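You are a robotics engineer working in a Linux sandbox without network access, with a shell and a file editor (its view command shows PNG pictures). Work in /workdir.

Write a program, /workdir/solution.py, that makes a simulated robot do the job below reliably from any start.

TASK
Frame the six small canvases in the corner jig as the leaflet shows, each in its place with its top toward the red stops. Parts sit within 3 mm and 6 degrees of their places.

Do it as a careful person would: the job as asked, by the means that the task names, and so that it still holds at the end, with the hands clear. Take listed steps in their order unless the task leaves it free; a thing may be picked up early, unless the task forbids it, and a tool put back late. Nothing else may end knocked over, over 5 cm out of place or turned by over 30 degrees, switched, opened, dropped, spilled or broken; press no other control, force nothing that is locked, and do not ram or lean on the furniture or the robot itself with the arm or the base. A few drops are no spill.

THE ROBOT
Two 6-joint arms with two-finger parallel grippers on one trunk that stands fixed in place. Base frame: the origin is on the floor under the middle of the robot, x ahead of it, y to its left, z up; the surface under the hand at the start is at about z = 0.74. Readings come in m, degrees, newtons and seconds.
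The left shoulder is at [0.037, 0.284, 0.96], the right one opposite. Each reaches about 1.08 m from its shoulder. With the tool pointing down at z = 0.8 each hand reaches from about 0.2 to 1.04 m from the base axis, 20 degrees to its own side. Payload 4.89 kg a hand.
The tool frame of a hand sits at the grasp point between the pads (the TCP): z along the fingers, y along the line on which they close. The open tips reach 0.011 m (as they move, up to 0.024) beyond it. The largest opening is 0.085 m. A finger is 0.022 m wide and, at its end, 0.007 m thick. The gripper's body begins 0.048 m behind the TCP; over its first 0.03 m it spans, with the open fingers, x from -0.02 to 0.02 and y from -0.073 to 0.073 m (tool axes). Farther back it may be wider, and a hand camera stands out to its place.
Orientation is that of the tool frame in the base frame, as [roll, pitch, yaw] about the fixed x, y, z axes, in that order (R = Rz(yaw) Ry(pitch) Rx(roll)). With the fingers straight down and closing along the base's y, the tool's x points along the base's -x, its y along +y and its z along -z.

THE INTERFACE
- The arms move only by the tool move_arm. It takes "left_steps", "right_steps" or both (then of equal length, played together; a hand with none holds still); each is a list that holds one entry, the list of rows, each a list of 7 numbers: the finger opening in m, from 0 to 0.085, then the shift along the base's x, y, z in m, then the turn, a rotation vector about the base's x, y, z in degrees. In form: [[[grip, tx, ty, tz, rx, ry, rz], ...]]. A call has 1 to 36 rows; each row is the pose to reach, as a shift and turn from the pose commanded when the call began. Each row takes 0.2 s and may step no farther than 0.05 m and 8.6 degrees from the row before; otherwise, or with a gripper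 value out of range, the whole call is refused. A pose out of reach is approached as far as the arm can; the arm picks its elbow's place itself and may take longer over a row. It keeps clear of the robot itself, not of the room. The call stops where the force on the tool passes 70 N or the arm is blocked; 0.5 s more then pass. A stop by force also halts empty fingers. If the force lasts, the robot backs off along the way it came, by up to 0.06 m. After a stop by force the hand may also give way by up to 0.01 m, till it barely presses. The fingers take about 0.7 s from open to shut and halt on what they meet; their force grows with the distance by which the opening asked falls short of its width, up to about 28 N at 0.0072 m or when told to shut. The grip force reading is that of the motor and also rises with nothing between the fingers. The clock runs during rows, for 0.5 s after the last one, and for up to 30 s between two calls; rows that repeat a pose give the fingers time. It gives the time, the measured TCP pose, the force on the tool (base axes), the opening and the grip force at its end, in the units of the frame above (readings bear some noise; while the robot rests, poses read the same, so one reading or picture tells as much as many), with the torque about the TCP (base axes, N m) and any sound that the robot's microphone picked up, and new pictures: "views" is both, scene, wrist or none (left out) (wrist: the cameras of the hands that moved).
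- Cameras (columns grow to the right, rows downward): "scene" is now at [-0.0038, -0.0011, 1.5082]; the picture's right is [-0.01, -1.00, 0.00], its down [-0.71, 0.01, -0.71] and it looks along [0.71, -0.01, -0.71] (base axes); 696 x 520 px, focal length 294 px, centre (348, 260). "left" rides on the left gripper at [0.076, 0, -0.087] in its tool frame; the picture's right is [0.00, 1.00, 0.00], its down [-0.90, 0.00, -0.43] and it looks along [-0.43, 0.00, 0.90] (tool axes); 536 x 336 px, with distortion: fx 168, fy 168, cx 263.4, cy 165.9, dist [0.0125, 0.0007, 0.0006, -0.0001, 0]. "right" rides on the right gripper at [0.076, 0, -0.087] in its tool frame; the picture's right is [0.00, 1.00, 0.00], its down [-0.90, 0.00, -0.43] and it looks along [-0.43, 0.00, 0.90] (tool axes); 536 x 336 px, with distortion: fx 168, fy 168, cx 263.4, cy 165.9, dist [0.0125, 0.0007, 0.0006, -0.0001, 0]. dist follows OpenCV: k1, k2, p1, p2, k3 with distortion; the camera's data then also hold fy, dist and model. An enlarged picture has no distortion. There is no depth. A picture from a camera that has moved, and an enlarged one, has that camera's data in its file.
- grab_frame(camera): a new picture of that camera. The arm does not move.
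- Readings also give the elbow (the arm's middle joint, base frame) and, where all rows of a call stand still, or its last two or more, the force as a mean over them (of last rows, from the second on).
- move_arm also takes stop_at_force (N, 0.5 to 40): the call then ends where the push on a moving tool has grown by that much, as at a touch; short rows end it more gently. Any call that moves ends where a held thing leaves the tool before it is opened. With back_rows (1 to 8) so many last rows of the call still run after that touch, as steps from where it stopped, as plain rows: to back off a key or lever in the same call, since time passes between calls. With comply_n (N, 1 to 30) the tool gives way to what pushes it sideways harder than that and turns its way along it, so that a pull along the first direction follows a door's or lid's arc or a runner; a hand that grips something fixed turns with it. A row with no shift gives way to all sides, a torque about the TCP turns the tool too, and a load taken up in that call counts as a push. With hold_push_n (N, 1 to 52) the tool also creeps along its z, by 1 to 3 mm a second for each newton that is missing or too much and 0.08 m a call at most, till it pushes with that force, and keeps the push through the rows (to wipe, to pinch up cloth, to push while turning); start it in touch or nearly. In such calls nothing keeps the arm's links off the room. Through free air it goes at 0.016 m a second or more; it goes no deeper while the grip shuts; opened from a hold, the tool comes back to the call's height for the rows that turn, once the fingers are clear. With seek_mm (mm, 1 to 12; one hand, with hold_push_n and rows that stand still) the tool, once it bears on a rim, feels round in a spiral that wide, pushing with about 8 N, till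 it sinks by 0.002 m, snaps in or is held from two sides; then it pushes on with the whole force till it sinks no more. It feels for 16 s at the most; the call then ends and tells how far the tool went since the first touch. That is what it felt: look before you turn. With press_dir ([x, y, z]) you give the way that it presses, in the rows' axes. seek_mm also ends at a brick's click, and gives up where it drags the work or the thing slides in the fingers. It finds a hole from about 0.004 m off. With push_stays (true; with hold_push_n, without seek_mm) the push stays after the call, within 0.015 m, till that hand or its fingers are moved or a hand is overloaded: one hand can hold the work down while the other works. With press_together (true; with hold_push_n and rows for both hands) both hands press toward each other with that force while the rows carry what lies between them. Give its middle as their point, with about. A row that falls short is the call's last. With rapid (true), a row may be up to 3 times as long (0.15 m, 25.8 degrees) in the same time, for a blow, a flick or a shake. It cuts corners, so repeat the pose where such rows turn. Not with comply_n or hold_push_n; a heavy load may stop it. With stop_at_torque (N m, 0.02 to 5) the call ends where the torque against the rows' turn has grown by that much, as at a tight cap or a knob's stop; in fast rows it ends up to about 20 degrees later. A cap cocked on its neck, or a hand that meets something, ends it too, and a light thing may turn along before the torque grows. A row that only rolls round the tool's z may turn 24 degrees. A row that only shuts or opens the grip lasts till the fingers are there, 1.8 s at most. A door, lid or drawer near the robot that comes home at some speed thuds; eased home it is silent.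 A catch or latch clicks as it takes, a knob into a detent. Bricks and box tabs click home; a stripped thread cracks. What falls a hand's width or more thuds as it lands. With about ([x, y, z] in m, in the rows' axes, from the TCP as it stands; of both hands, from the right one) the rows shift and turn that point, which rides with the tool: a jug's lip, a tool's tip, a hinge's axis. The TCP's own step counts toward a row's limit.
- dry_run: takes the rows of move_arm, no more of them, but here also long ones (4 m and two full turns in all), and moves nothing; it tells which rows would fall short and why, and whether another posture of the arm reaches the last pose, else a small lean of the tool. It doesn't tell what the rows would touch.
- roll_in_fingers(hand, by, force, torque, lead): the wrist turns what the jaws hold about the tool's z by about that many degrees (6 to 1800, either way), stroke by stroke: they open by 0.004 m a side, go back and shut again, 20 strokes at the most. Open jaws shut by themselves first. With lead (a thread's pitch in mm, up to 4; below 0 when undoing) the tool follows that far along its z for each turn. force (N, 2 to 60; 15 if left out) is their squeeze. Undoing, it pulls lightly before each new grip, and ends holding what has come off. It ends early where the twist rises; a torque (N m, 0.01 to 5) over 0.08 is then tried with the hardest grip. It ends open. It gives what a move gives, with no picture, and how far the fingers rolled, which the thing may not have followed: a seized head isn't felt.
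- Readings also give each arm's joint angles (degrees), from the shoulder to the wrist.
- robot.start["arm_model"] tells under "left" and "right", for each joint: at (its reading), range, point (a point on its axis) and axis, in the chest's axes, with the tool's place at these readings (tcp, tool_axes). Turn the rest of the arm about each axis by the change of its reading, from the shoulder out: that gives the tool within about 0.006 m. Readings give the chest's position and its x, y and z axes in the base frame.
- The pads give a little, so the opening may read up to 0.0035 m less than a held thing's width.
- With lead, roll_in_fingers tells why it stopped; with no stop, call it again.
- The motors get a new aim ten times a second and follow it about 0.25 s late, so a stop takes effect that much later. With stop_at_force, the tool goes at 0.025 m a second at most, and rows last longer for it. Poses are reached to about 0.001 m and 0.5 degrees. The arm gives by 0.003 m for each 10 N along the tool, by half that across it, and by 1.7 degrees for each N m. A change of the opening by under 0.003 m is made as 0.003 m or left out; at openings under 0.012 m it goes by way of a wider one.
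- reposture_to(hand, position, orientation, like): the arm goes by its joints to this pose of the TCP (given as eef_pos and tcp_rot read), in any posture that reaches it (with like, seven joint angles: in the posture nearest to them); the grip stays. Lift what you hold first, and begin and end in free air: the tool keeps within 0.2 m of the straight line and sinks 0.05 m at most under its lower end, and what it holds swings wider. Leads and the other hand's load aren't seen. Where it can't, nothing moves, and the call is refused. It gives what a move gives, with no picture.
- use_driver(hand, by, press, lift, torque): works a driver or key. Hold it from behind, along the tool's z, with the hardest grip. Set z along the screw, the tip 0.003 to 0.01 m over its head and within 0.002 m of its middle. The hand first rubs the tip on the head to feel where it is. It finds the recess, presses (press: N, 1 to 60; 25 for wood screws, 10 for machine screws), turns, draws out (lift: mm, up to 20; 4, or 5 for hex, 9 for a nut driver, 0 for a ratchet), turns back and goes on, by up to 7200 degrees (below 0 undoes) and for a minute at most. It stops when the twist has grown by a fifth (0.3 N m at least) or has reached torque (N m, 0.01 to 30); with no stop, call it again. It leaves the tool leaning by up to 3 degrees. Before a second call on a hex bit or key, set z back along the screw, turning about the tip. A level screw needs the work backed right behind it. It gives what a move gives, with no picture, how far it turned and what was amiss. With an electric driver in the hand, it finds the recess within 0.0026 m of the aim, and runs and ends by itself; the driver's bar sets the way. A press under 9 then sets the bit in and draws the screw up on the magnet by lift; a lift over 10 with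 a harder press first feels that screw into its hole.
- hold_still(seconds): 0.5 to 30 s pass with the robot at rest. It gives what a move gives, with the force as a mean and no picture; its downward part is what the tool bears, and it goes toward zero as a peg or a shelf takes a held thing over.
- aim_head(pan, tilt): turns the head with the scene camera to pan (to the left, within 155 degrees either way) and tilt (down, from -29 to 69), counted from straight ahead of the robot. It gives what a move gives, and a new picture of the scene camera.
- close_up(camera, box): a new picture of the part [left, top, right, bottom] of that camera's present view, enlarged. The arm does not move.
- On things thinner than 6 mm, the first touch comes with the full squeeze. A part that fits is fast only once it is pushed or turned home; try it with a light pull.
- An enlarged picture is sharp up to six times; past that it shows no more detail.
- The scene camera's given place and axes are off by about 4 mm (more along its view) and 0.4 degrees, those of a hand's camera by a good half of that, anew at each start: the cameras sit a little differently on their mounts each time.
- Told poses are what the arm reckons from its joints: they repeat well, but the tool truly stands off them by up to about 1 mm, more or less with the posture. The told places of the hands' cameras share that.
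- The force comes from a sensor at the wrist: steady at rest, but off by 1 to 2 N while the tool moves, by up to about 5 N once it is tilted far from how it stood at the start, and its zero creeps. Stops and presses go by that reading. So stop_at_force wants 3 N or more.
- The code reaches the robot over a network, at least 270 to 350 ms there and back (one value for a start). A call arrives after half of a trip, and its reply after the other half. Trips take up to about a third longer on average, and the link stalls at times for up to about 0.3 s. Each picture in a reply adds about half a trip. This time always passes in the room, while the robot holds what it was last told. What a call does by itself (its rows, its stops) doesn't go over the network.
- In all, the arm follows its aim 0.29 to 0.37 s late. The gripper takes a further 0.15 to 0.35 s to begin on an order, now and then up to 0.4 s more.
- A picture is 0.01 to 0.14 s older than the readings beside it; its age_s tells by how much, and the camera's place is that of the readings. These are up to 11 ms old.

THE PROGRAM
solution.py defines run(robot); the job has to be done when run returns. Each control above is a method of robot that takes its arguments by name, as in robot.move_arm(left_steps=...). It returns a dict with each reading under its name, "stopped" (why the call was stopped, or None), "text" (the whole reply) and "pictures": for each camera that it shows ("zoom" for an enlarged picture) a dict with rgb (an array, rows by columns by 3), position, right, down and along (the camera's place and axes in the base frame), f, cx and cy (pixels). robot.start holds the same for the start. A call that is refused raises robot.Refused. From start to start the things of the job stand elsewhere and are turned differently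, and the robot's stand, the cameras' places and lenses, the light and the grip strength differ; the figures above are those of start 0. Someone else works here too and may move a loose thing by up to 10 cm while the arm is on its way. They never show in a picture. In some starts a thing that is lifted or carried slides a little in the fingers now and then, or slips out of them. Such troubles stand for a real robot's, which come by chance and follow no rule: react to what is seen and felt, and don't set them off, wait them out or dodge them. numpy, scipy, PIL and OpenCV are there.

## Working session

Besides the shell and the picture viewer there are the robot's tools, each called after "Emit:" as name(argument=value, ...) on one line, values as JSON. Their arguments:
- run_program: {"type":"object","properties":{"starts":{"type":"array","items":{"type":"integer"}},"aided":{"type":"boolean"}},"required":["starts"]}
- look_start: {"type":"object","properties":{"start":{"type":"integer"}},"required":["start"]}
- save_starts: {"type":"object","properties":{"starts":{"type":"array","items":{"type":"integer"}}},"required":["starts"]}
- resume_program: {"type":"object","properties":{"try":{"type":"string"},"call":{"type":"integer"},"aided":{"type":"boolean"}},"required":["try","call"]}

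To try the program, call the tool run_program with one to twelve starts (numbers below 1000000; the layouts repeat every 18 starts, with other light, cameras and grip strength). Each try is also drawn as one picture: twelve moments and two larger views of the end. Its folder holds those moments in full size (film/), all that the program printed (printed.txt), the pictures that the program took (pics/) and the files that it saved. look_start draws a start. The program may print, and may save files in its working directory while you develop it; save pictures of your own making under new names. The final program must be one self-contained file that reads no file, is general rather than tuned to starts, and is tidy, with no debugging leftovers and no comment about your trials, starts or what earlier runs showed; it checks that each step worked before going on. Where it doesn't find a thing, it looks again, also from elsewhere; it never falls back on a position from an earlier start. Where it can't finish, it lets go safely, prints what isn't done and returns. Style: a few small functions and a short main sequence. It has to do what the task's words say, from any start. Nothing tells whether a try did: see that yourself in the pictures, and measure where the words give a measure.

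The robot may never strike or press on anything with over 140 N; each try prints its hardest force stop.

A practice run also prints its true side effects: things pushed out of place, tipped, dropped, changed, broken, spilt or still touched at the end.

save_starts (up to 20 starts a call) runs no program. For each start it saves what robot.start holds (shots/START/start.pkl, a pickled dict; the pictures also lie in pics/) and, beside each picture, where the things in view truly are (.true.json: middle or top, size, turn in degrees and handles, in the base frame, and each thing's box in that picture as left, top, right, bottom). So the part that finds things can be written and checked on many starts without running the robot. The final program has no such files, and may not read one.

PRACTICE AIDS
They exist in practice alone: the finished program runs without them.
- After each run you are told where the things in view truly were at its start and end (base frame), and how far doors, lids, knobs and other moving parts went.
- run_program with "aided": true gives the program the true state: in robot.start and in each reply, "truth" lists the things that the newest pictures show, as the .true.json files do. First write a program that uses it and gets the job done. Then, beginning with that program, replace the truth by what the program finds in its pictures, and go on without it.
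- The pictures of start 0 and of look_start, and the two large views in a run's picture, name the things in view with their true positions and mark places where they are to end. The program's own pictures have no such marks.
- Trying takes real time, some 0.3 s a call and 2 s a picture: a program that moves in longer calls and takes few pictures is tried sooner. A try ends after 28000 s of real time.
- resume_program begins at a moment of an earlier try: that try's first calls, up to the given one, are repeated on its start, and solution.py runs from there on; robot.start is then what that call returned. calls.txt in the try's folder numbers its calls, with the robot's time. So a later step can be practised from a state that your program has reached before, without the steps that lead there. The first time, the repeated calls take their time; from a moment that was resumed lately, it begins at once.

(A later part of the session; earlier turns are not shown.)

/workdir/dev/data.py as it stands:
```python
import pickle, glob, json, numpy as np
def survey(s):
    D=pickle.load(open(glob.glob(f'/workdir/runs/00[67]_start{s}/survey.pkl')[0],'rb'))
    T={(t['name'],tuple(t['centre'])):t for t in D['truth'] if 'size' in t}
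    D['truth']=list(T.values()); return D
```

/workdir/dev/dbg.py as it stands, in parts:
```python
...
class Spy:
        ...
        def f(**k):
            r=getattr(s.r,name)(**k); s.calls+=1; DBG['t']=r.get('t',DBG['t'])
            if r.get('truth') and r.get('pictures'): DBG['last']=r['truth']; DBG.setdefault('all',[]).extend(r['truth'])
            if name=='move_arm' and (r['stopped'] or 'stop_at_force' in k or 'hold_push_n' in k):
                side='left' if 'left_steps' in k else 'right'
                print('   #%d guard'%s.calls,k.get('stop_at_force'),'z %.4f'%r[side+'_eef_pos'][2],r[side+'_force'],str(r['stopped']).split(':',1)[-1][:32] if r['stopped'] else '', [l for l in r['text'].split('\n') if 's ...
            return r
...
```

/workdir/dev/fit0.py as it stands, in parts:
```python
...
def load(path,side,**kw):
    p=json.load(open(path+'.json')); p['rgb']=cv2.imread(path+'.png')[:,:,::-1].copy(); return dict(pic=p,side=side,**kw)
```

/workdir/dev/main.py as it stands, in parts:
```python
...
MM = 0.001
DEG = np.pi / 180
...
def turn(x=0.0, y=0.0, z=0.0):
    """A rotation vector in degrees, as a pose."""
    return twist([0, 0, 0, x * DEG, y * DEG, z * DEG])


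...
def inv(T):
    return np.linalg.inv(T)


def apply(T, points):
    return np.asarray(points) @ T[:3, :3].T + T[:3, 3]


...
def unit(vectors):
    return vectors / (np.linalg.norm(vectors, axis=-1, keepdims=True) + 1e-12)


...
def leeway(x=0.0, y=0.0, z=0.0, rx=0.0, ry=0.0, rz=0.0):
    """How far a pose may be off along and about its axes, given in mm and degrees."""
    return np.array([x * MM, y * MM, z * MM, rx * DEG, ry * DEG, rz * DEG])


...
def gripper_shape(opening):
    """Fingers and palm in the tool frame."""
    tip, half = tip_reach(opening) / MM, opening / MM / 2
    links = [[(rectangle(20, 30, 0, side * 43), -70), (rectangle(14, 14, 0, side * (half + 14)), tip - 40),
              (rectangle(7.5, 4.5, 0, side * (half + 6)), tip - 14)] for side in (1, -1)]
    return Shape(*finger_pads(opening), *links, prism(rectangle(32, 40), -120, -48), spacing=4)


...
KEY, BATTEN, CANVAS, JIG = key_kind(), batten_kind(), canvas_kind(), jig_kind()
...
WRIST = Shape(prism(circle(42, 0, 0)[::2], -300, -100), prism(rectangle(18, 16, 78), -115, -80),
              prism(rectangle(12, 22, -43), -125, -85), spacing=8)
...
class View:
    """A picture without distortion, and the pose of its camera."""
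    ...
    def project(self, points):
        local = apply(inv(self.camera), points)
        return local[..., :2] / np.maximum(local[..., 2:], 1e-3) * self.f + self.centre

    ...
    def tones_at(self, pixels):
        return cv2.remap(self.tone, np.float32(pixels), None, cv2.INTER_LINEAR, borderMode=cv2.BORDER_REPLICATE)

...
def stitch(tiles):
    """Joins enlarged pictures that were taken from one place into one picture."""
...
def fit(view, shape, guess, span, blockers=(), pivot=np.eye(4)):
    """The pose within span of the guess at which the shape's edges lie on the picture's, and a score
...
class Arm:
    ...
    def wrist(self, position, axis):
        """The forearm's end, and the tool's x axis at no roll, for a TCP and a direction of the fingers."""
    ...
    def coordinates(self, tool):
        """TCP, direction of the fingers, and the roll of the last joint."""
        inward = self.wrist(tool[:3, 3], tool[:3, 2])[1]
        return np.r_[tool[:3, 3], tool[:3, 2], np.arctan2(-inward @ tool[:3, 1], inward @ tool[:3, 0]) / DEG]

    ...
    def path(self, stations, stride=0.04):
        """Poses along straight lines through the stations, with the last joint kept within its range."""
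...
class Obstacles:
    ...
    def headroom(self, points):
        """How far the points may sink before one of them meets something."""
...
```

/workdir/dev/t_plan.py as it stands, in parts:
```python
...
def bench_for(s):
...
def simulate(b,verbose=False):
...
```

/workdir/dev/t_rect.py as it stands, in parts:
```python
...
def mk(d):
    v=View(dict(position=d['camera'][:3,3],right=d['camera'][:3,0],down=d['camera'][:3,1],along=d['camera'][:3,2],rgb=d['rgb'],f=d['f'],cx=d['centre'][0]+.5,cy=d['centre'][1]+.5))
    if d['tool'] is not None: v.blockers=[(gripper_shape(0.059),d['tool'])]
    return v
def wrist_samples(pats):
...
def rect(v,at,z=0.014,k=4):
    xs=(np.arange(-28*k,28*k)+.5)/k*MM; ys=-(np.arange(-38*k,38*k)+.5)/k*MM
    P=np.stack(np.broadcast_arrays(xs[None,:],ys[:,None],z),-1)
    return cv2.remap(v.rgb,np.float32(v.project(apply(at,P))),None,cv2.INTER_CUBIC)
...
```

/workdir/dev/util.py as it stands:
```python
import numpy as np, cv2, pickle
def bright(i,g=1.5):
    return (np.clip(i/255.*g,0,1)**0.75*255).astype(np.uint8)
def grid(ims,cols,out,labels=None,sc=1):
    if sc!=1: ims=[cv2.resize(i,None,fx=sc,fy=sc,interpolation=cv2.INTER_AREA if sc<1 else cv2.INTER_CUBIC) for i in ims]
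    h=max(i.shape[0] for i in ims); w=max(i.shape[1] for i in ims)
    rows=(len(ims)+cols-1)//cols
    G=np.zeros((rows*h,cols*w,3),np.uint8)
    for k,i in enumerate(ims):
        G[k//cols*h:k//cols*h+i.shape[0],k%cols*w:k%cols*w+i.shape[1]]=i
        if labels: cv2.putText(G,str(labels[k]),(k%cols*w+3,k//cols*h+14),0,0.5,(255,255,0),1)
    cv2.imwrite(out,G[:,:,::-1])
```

View /tmp/g.png

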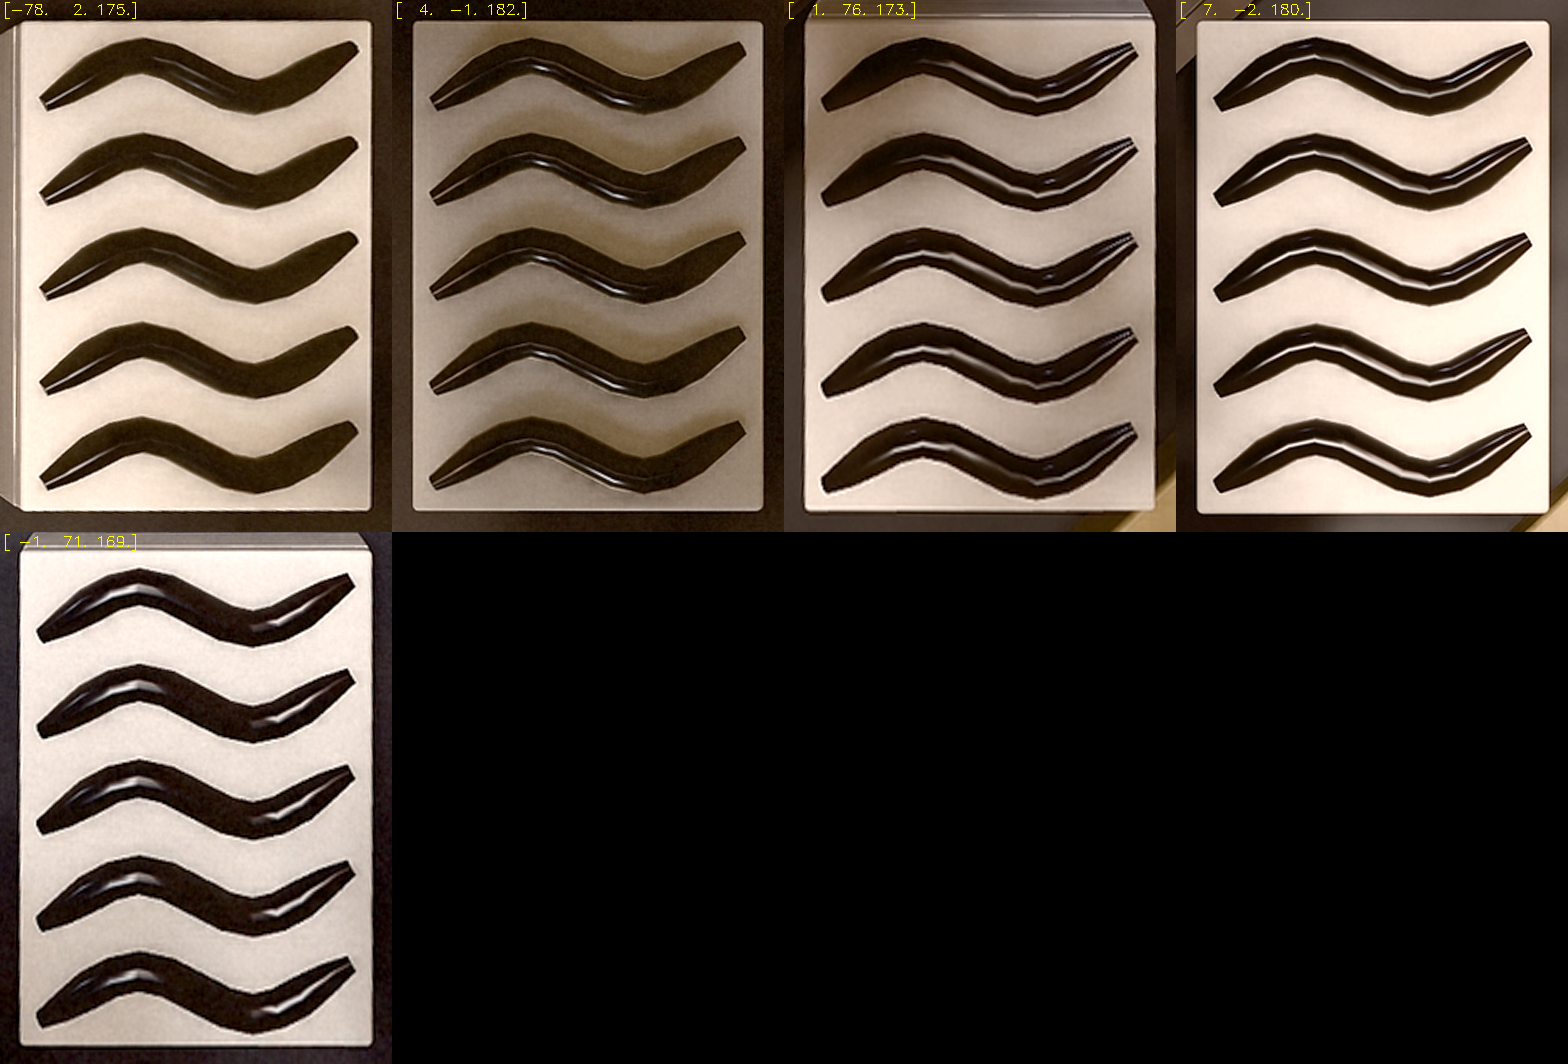

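```bash
cd /workdir/dev; cat > t_z.py <<'E'
from t_rect import *
np.set_printoptions(suppress=True,precision=2,linewidth=220)
S=[s for s in wrist_samples(['014']) if s[0]=='zebra']
def prof(v,at,xs,ys,z,ax):
    P=np.stack(np.broadcast_arrays(xs[:,None],ys[None],z),-1)*MM
    return np.sqrt(cv2.remap(np.float32(v.rgb),np.float32(v.project(apply(at,P))),None,cv2.INTER_CUBIC).sum(2).clip(0)).mean(ax)
def edge(t,g,lo,hi):
    d=np.abs(ndimage.gaussian_filter1d(g,5,order=1))*((t>lo)&(t<hi)); return t[d.argmax()]
for s in S:
    v,at=s[2],s[3]; eye=(apply(inv(at),v.camera[:3,3])*1000).round(0)
    if abs(eye[1])>20: continue
    t=np.arange(-38,38,.02); a=np.linspace(-1,1,9)
    top=edge(t,prof(v,at,a*8+8,t,14,0),33.8,37); bot=edge(t,prof(v,at,a*8-8,t,14,0),-37,-33.8)
    g1=prof(v,at,a-8,t,14,0); g2=prof(v,at,a+8,t,14,0)
    c=[edge(t,g1,y+4,y+7.5) for y in (27,13.5,0,-13.5,-27)]; d=[edge(t,g2,y-7.5,y-4) for y in (27,13.5,0,-13.5,-27)]
    print(eye,'edges %.2f %.2f'%(top,bot),'offset',(np.array(c)+d[::-1])/2-(top+bot)/2)
from data import *
print([[t['size'][0] for t in survey(s)['truth'] if 'canvas' in t['name']] for s in range(6)])
E
OMP_NUM_THREADS=1 timeout 300 python3 t_z.py
```

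```text
[-78.   2. 175.] edges 35.08 -35.04 offset [-0.02 -0.02 -0.03  0.01  0.01]
[ 76.  -1. 175.] edges 35.08 -35.04 offset [0.39 0.65 0.67 0.5  0.55]
[  4.  -1. 182.] edges 35.00 -35.00 offset [0.02 0.03 0.02 0.06 0.05]
[-75.  -1. 172.] edges 34.70 -34.92 offset [ 0.05  0.   -0.01 -0.02  0.  ]
[ 78.  -2. 174.] edges 34.80 -35.20 offset [-0.02 -0.04 -0.04 -0.03 -0.03]
[  6.  -0. 149.] edges 35.00 -35.04 offset [ 0.   -0.01 -0.02 -0.02 -0.01]
[ -5.  -0. 179.] edges 35.02 -35.04 offset [-0.01 -0.02 -0.01 -0.01 -0.03]
[  7.  -2. 180.] edges 35.00 -35.42 offset [ 0.03 -0.01 -0.01 -0.02  0.  ]
[-70.  -5. 169.] edges 35.46 -34.98 offset [0.02 0.03 0.04 0.01 0.01]
[[0.05, 0.051, 0.05, 0.05, 0.05, 0.05], [0.05, 0.051, 0.05, 0.05, 0.05, 0.05], [0.05, 0.051, 0.05, 0.05, 0.05, 0.05], [0.05, 0.051, 0.05, 0.05, 0.05, 0.05], [0.05, 0.051, 0.05, 0.05, 0.05, 0.05], [0.05, 0.051, 0.05, 0.05, 0.05, 0.05]]
```

```bash
cd /workdir/dev; cat > t_z.py <<'E'
from t_rect import *
np.set_printoptions(suppress=True,precision=2,linewidth=220)
S=[s for s in wrist_samples(['014']) if s[0]=='zebra']
H=[]
for s in S:
    g=np.log(rect(s[2],s[3],.014,4).astype(np.float32).sum(2)+10)
    m=np.float32(cv2.erode(np.uint8(g>cv2.GaussianBlur(cv2.dilate(g,np.ones((41,41))),(0,0),10)-.4),np.ones((9,9))))
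    m[:18]=m[-18:]=0; m[:,:18]=m[:,-18:]=0
    lo=cv2.GaussianBlur(g*m,(0,0),5)/(cv2.GaussianBlur(m,(0,0),5)+1e-6)
    H.append(np.clip(g-lo,-.04,.04)*m)
H=np.array(H); A=H-H[:,::-1,::-1]
C=np.corrcoef(A.reshape(len(A),-1)); print(C)
grid([np.dstack([np.uint8(np.clip(128+h*6000,0,255))]*3) for h in (H.mean(0),H[:4].mean(0),H[4:10].mean(0),H[10:].mean(0))],4,'/tmp/g.png',sc=1.6)
E
OMP_NUM_THREADS=1 timeout 300 python3 t_z.py
```

```text
[[ 1.    0.19  0.33  0.06  0.08 -0.12 -0.05 -0.03  0.07 -0.02  0.15  0.19  0.1 ]
 [ 0.19  1.    0.27  0.07  0.02 -0.05 -0.01  0.06  0.09 -0.06  0.06  0.19  0.05]
 [ 0.33  0.27  1.    0.08 -0.08 -0.12 -0.04 -0.03 -0.   -0.16  0.06  0.19  0.11]
 [ 0.06  0.07  0.08  1.    0.01  0.03  0.03 -0.02  0.07 -0.03  0.02  0.09  0.09]
 [ 0.08  0.02 -0.08  0.01  1.    0.17  0.15  0.21  0.14  0.26  0.02 -0.07  0.04]
 [-0.12 -0.05 -0.12  0.03  0.17  1.    0.4   0.34  0.22  0.37 -0.11 -0.18  0.08]
 [-0.05 -0.01 -0.04  0.03  0.15  0.4   1.    0.31  0.25  0.36 -0.04 -0.09  0.16]
 [-0.03  0.06 -0.03 -0.02  0.21  0.34  0.31  1.    0.3   0.46 -0.01 -0.05  0.1 ]
 [ 0.07  0.09 -0.    0.07  0.14  0.22  0.25  0.3   1.    0.22  0.05  0.05  0.11]
 [-0.02 -0.06 -0.16 -0.03  0.26  0.37  0.36  0.46  0.22  1.   -0.08 -0.17  0.17]
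 [ 0.15  0.06  0.06  0.02  0.02 -0.11 -0.04 -0.01  0.05 -0.08  1.    0.23  0.06]
 [ 0.19  0.19  0.19  0.09 -0.07 -0.18 -0.09 -0.05  0.05 -0.17  0.23  1.    0.08]
 [ 0.1   0.05  0.11  0.09  0.04  0.08  0.16  0.1   0.11  0.17  0.06  0.08  1.  ]]
```

View /tmp/g.png

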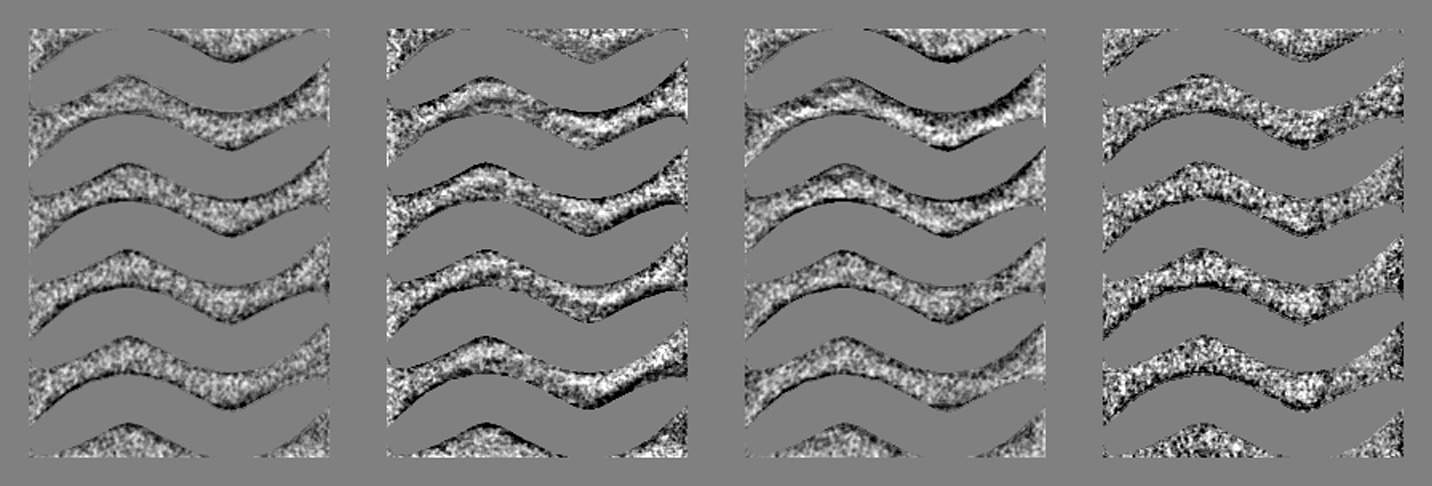

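```bash
cd /workdir/dev
cat >> t_rect.py <<'E'
def head_samples():
    import os
    from data import survey
    if os.path.exists('/tmp/heads.pkl'): return [(m,w,mk(d),at) for m,w,d,at in pickle.load(open('/tmp/heads.pkl','rb'))]
    out=[]
    for s in range(18):
        v=View(stitch(survey(s)['tiles'])); P=pickle.load(open(f'/tmp/bench{s}.pkl','rb'))[4]
        for k,at,m in P:
            if m:
                at=fit(v,CANVAS.shape,at,leeway(6,6,3,rz=5))[0]
                c=np.int32(v.project(at[:3,3]))-70; c=np.maximum(c,0)
                out.append((m,'head%d'%s,dict(camera=v.camera,rgb=v.rgb[c[1]:c[1]+140,c[0]:c[0]+140].copy(),f=v.f,centre=v.centre-c,tool=None),at))
    pickle.dump(out,open('/tmp/heads.pkl','wb')); return head_samples()
E
cat > t_z.py <<'E'
from t_rect import *
S=wrist_samples(['011','012']); H=head_samples(); ims=[]; k=7
for m in ('dandelion','ladybird','ginkgo','leopard','knot'):
    L=[s for s in S if s[0]==m and s[1]!='put_in']
    z={'knot':.016}.get(m,.015)
    a=np.mean([rect(s[2],s[3],z,k).astype(np.float32) for s in L[:6]],0)
    if m=='knot': a2=np.mean([rect(s[2],s[3],z,k).astype(np.float32) for s in H if s[0]==m],0)
    ims.append(a)
ims.append(a2); out=[]
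for a in ims:
    a=bright(a*200/np.percentile(a,98),1.1)
    for x in range(-25,26,5): a[::3,(x+28)*k]=(255,255,255) if x%10 else (0,255,255)
    for y in range(-35,36,5): a[(38-y)*k,::3]=(255,255,255) if y%10 else (0,255,255)
    out.append(a)
grid(out,3,'/tmp/g.png',sc=1.25)
E
OMP_NUM_THREADS=1 timeout 500 python3 t_z.py
```

```text
(no output)
```

View /tmp/g.png

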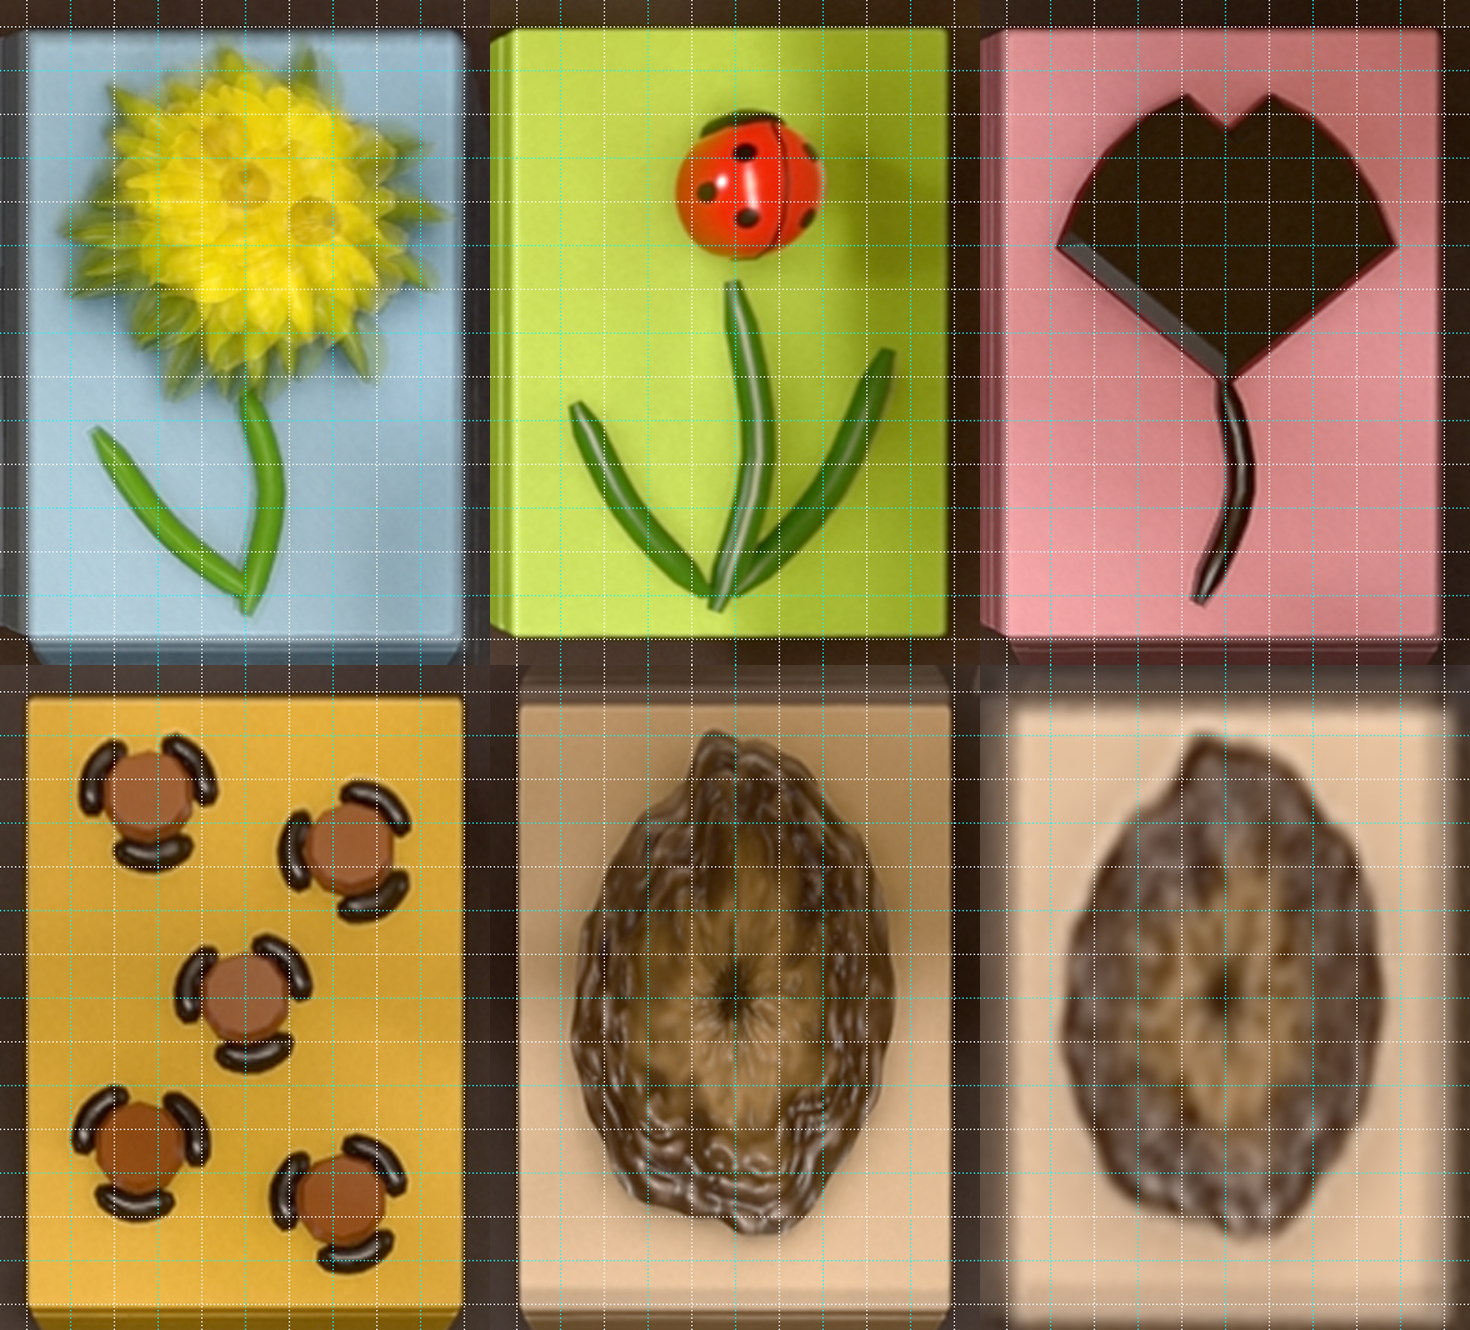

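```bash
cd /workdir/dev; cat > p2b_motifs.py <<'E'


# ---------------------------------------------------------------- telling the canvases apart

def rosette(x, y, first):
    arcs = [(first + 120 * third + np.array([-30, 0, 30])) * DEG for third in range(3)]
    return [(9, [(x, y)] * 2)] + [(3, np.c_[np.cos(arc), np.sin(arc)] * 6.5 + [x, y]) for arc in arcs]


# What stands out on each canvas, top up, as strokes (width, points); width 0 fills an outline.
# The zebra looks the same after a half turn, so either of its ends serves as the top.
MOTIFS = {
    "dandelion": [(34, [(0, 13)] * 2), (3, [(0, -5), (3, -18), (0, -30), (-10, -22), (-17, -11)])],
    "zebra": [(5, [(-21, y - 3), (-14, y + 1), (-8, y + 3), (8, y - 3), (14, y - 1), (21, y + 3)])
              for y in np.linspace(-27, 27, 5)],
    "ladybird": [(16, [(0, 16.5)] * 2), (3.5, [(0, 5), (2.5, -14), (-2, -30)]),
                 (3.5, [(-18, -8), (-12, -20), (-2, -30), (11, -18), (17.5, -2)])],
    "leopard": [stroke for spot in ((-11, 23, 35), (12, 17, 59), (0, 0, 41), (-12, -17, 23), (11, -23, 47))
                for stroke in rosette(*spot)],
    "ginkgo": [(0, [(0, -5.5), (19, 10), (14, 21), (5, 27), (0, 23), (-5, 27), (-14, 21), (-19, 10)]),
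               (3, [(0, -5), (2, -18), (-3, -31)])],
    "knot": [(0, [(-2, 30), (5, 28), (10, 22), (15, 16), (18, 2), (16.5, -9), (11, -19), (5, -27), (0, -26.5),
                  (-11, -23), (-16, -14), (-18.5, -3), (-16, 12), (-12, 20), (-5, 25)])],
}
FACE_X, FACE_Y = np.meshgrid(np.arange(-23.5, 24, 0.5), np.arange(-33.5, 34, 0.5))


def outlines_of(face):
    """A canvas's face without its shading, scaled to unit length."""
    detail = np.tanh(3 * (cv2.GaussianBlur(face, (0, 0), 1.2) - cv2.GaussianBlur(face, (0, 0), 5)))
    return unit((detail - detail.mean()).ravel())


@functools.lru_cache(maxsize=None)
def sketch(motif):
    face = np.zeros(FACE_X.shape, np.float32)
    for width, points in MOTIFS[motif]:
        line = [np.int32(np.rint((np.array(points) - [FACE_X.min(), FACE_Y.min()]) * 8))]
        if width:
            cv2.polylines(face, line, False, -1, int(2 * width - 1), shift=2)
        else:
            cv2.fillPoly(face, line, -1, shift=2)
    return outlines_of(face)


def likeness(view, at, motif):
    """How much a canvas looks like the motif, from -1 to 1: as its pose has it, and after a half turn."""
    faces = [view.tones_at(view.project(apply(at, np.stack([FACE_X, FACE_Y, np.full_like(FACE_X, z)], -1) * MM)))
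             for z in (14.5, 15.5, 16.5)]
    faces = [outlines_of(2 * np.log(face).mean(2)) for face in faces]
    return np.max([[face @ sketch(motif), face[::-1] @ sketch(motif)] for face in faces], axis=0)
E
cat > t_z.py <<'E'
from t_rect import *
exec(open('p2b_motifs.py').read())
np.set_printoptions(suppress=True,precision=2,linewidth=220)
for name,S in (('wrist',wrist_samples(['011','012','014'])),('head',head_samples())):
    print(name)
    for m in MOTIFS:
        R=np.array([[likeness(s[2],s[3],q) for q in MOTIFS] for s in S if s[0]==m]); i=list(MOTIFS).index(m)
        own=R[:,i,0]; other=np.delete(R.max(2),i,1).max(1)
        print(' ',m.ljust(10),len(R),'own min %.2f mean %.2f'%(own.min(),own.mean()),'| vs other min %.2f'%(own-other).min(),'| vs flip',np.sort(own-R[:,i,1])[:6])
E
OMP_NUM_THREADS=1 timeout 500 python3 t_z.py
```

```text
wrist
  dandelion  12 own min 0.27 mean 0.44 | vs other min 0.10 | vs flip [0.19 0.21 0.27 0.3  0.31 0.35]
  zebra      23 own min 0.79 mean 0.89 | vs other min 0.70 | vs flip [-0. -0. -0. -0. -0. -0.]
  ladybird   16 own min 0.62 mean 0.68 | vs other min 0.33 | vs flip [0.63 0.63 0.69 0.69 0.69 0.69]
  leopard    6 own min 0.66 mean 0.81 | vs other min 0.62 | vs flip [0.52 0.6  0.6  0.63 0.63 0.64]
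  ginkgo     10 own min 0.62 mean 0.84 | vs other min 0.22 | vs flip [0.66 0.73 0.88 0.9  0.92 0.96]
  knot       8 own min 0.50 mean 0.54 | vs other min 0.26 | vs flip [0.06 0.08 0.09 0.11 0.13 0.13]
head
  dandelion  18 own min 0.36 mean 0.43 | vs other min 0.10 | vs flip [0.24 0.26 0.28 0.29 0.3  0.31]
  zebra      18 own min 0.77 mean 0.86 | vs other min 0.69 | vs flip [-0. -0. -0. -0. -0. -0.]
  ladybird   18 own min 0.55 mean 0.67 | vs other min 0.25 | vs flip [0.54 0.55 0.56 0.6  0.6  0.61]
  leopard    18 own min 0.74 mean 0.85 | vs other min 0.62 | vs flip [0.56 0.57 0.59 0.59 0.6  0.6 ]
  ginkgo     18 own min 0.72 mean 0.83 | vs other min 0.32 | vs flip [0.75 0.77 0.8  0.8  0.82 0.82]
  knot       18 own min 0.34 mean 0.55 | vs other min 0.12 | vs flip [0.06 0.07 0.08 0.08 0.09 0.09]
```

```bash
cd /workdir/dev; cat > t_z.py <<'E'
from t_rect import *
exec(open('p2b_motifs.py').read())
np.set_printoptions(suppress=True,precision=2,linewidth=220)
A=wrist_samples(['011','012','014'])+head_samples()
def run(tag,red,zs,s1,s2,g):
    global outlines_of
    def outlines_of(face):
        d=np.tanh(g*(cv2.GaussianBlur(face,(0,0),s1)-cv2.GaussianBlur(face,(0,0),s2))); return unit((d-d.mean()).ravel())
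    sketch.cache_clear(); out=[]
    for m in ('dandelion','knot','ginkgo'):
        R=[]
        for s in A:
            if s[0]!=m: continue
            F=[s[2].tones_at(s[2].project(apply(s[3],np.stack([FACE_X,FACE_Y,np.full_like(FACE_X,z)],-1)*MM))) for z in zs]
            F=[outlines_of(red(2*np.log(f))) for f in F]
            R.append([np.max([[f@sketch(q),f[::-1]@sketch(q)] for f in F],0) for q in MOTIFS])
        R=np.array(R); i=list(MOTIFS).index(m); own=R[:,i,0]; other=np.delete(R.max(2),i,1).max(1); d=own-R[:,i,1]
        out.append('%s id %.2f flip %.2f/%.2f+-%.2f'%(m[:3],(own-other).min(),d.min(),d.mean(),d.std()))
    print(tag,zs,s1,s2,g,' | '.join(out))
mean=lambda f:f.mean(2); mn=lambda f:(f-np.median(f,(0,1))).min(2)
for tag,red in (('mean',mean),('min',mn)):
    for zs in ((14.5,15.5,16.5),(15,),(15.5,),(16,)):
        run(tag,red,zs,1.2,5,3)
for s1,s2,g in ((1.2,8,3),(1.2,8,1.5),(2,8,2),(1,4,1.5),(1.5,12,1.5)): run('min',mn,(15.5,),s1,s2,g)
E
OMP_NUM_THREADS=1 timeout 500 python3 t_z.py
```

```text
mean (14.5, 15.5, 16.5) 1.2 5 3 dan id 0.10 flip 0.19/0.33+-0.06 | kno id 0.12 flip 0.06/0.12+-0.03 | gin id 0.22 flip 0.66/0.87+-0.08
mean (15,) 1.2 5 3 dan id 0.03 flip 0.08/0.30+-0.08 | kno id 0.09 flip 0.01/0.12+-0.06 | gin id 0.20 flip 0.65/0.87+-0.09
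mean (15.5,) 1.2 5 3 dan id -0.02 flip -0.02/0.25+-0.11 | kno id 0.13 flip 0.05/0.12+-0.04 | gin id 0.17 flip 0.58/0.79+-0.14
mean (16,) 1.2 5 3 dan id -0.08 flip -0.08/0.20+-0.13 | kno id 0.15 flip 0.05/0.11+-0.03 | gin id 0.11 flip 0.37/0.66+-0.18
min (14.5, 15.5, 16.5) 1.2 5 3 dan id 0.09 flip 0.21/0.35+-0.07 | kno id 0.14 flip 0.06/0.11+-0.03 | gin id 0.25 flip 0.69/0.86+-0.08
min (15,) 1.2 5 3 dan id 0.05 flip 0.17/0.34+-0.08 | kno id 0.10 flip 0.01/0.11+-0.06 | gin id 0.23 flip 0.68/0.86+-0.09
min (15.5,) 1.2 5 3 dan id -0.04 flip 0.05/0.30+-0.11 | kno id 0.14 flip 0.05/0.11+-0.04 | gin id 0.20 flip 0.58/0.78+-0.13
min (16,) 1.2 5 3 dan id -0.10 flip -0.02/0.26+-0.12 | kno id 0.16 flip 0.05/0.10+-0.04 | gin id 0.11 flip 0.37/0.65+-0.18
min (15.5,) 1.2 8 3 dan id -0.03 flip 0.13/0.43+-0.10 | kno id 0.22 flip 0.03/0.09+-0.03 | gin id 0.12 flip 0.66/0.88+-0.10
min (15.5,) 1.2 8 1.5 dan id -0.02 flip 0.11/0.40+-0.10 | kno id 0.22 flip 0.03/0.09+-0.03 | gin id 0.11 flip 0.65/0.87+-0.10
min (15.5,) 2 8 2 dan id -0.04 flip 0.14/0.44+-0.11 | kno id 0.23 flip 0.03/0.09+-0.03 | gin id 0.06 flip 0.65/0.91+-0.10
min (15.5,) 1 4 1.5 dan id -0.03 flip 0.03/0.25+-0.11 | kno id 0.09 flip 0.05/0.12+-0.05 | gin id 0.18 flip 0.48/0.72+-0.15
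min (15.5,) 1.5 12 1.5 dan id -0.02 flip 0.22/0.55+-0.10 | kno id 0.24 flip 0.02/0.06+-0.02 | gin id 0.05 flip 0.67/0.94+-0.08
```

```bash
cd /workdir/dev
cat > t_z.py <<'E'
from t_plan import *
np.set_printoptions(suppress=True,precision=3,linewidth=200)
b=bench_for(13); print(b.low,b.high,b.jig[:3,3],b.leaflet[:3,3])
_r=route
def route(o,a,g,load=np.zeros((0,3))):
    try: return _r(o,a,g,load)
    except Setback:
        print('NOROUTE',a.side,a.coordinates(a.tool),a.coordinates(g),len(load))
        for t in (a.tool,g):
            f=a.wrist(t[:3,3],t[:3,2])[0]
            print(' reach',np.linalg.norm(f-a.base),'forearm',f,'room',o.headroom(apply(t,np.vstack([gripper_shape(round(a.opening,3)).points,WRIST.points,load]))))
        raise
import t_plan; t_plan.route=route
print(simulate(b))
E
OMP_NUM_THREADS=1 timeout 300 python3 t_z.py
```

```text
[ 0.555 -0.631] [1.139 0.599] [ 0.768 -0.156  0.748] [ 0.9   -0.162  0.74 ]
NOROUTE right [ 0.5  -0.28  1.27  0.    0.   -1.    0.78] [ 1.086 -0.467  0.812  0.544 -0.031 -0.839 -6.664] 0
 reach 0.6493259223931019 forearm [ 0.402 -0.408  1.512] room 0.5064999904632568
 reach 0.8013169357201201 forearm [ 0.848 -0.568  0.961] room 0.04800319280402421
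['lonL', 'lonR', 'shoR', 'shoR', 'bowL', 'bowR-33s-20NOROUTE>', 'bowR', 'bowR-30>', 'bowR', 'bowL>', 'bowR', 'batL', 'batR-9>', 'batR', 'zebR+15>', 'zebR', 'ladL+18>', 'ladR', 'danR-21>', 'danR', 'ginR', 'leoL', 'knoL>', 'knoR']
```

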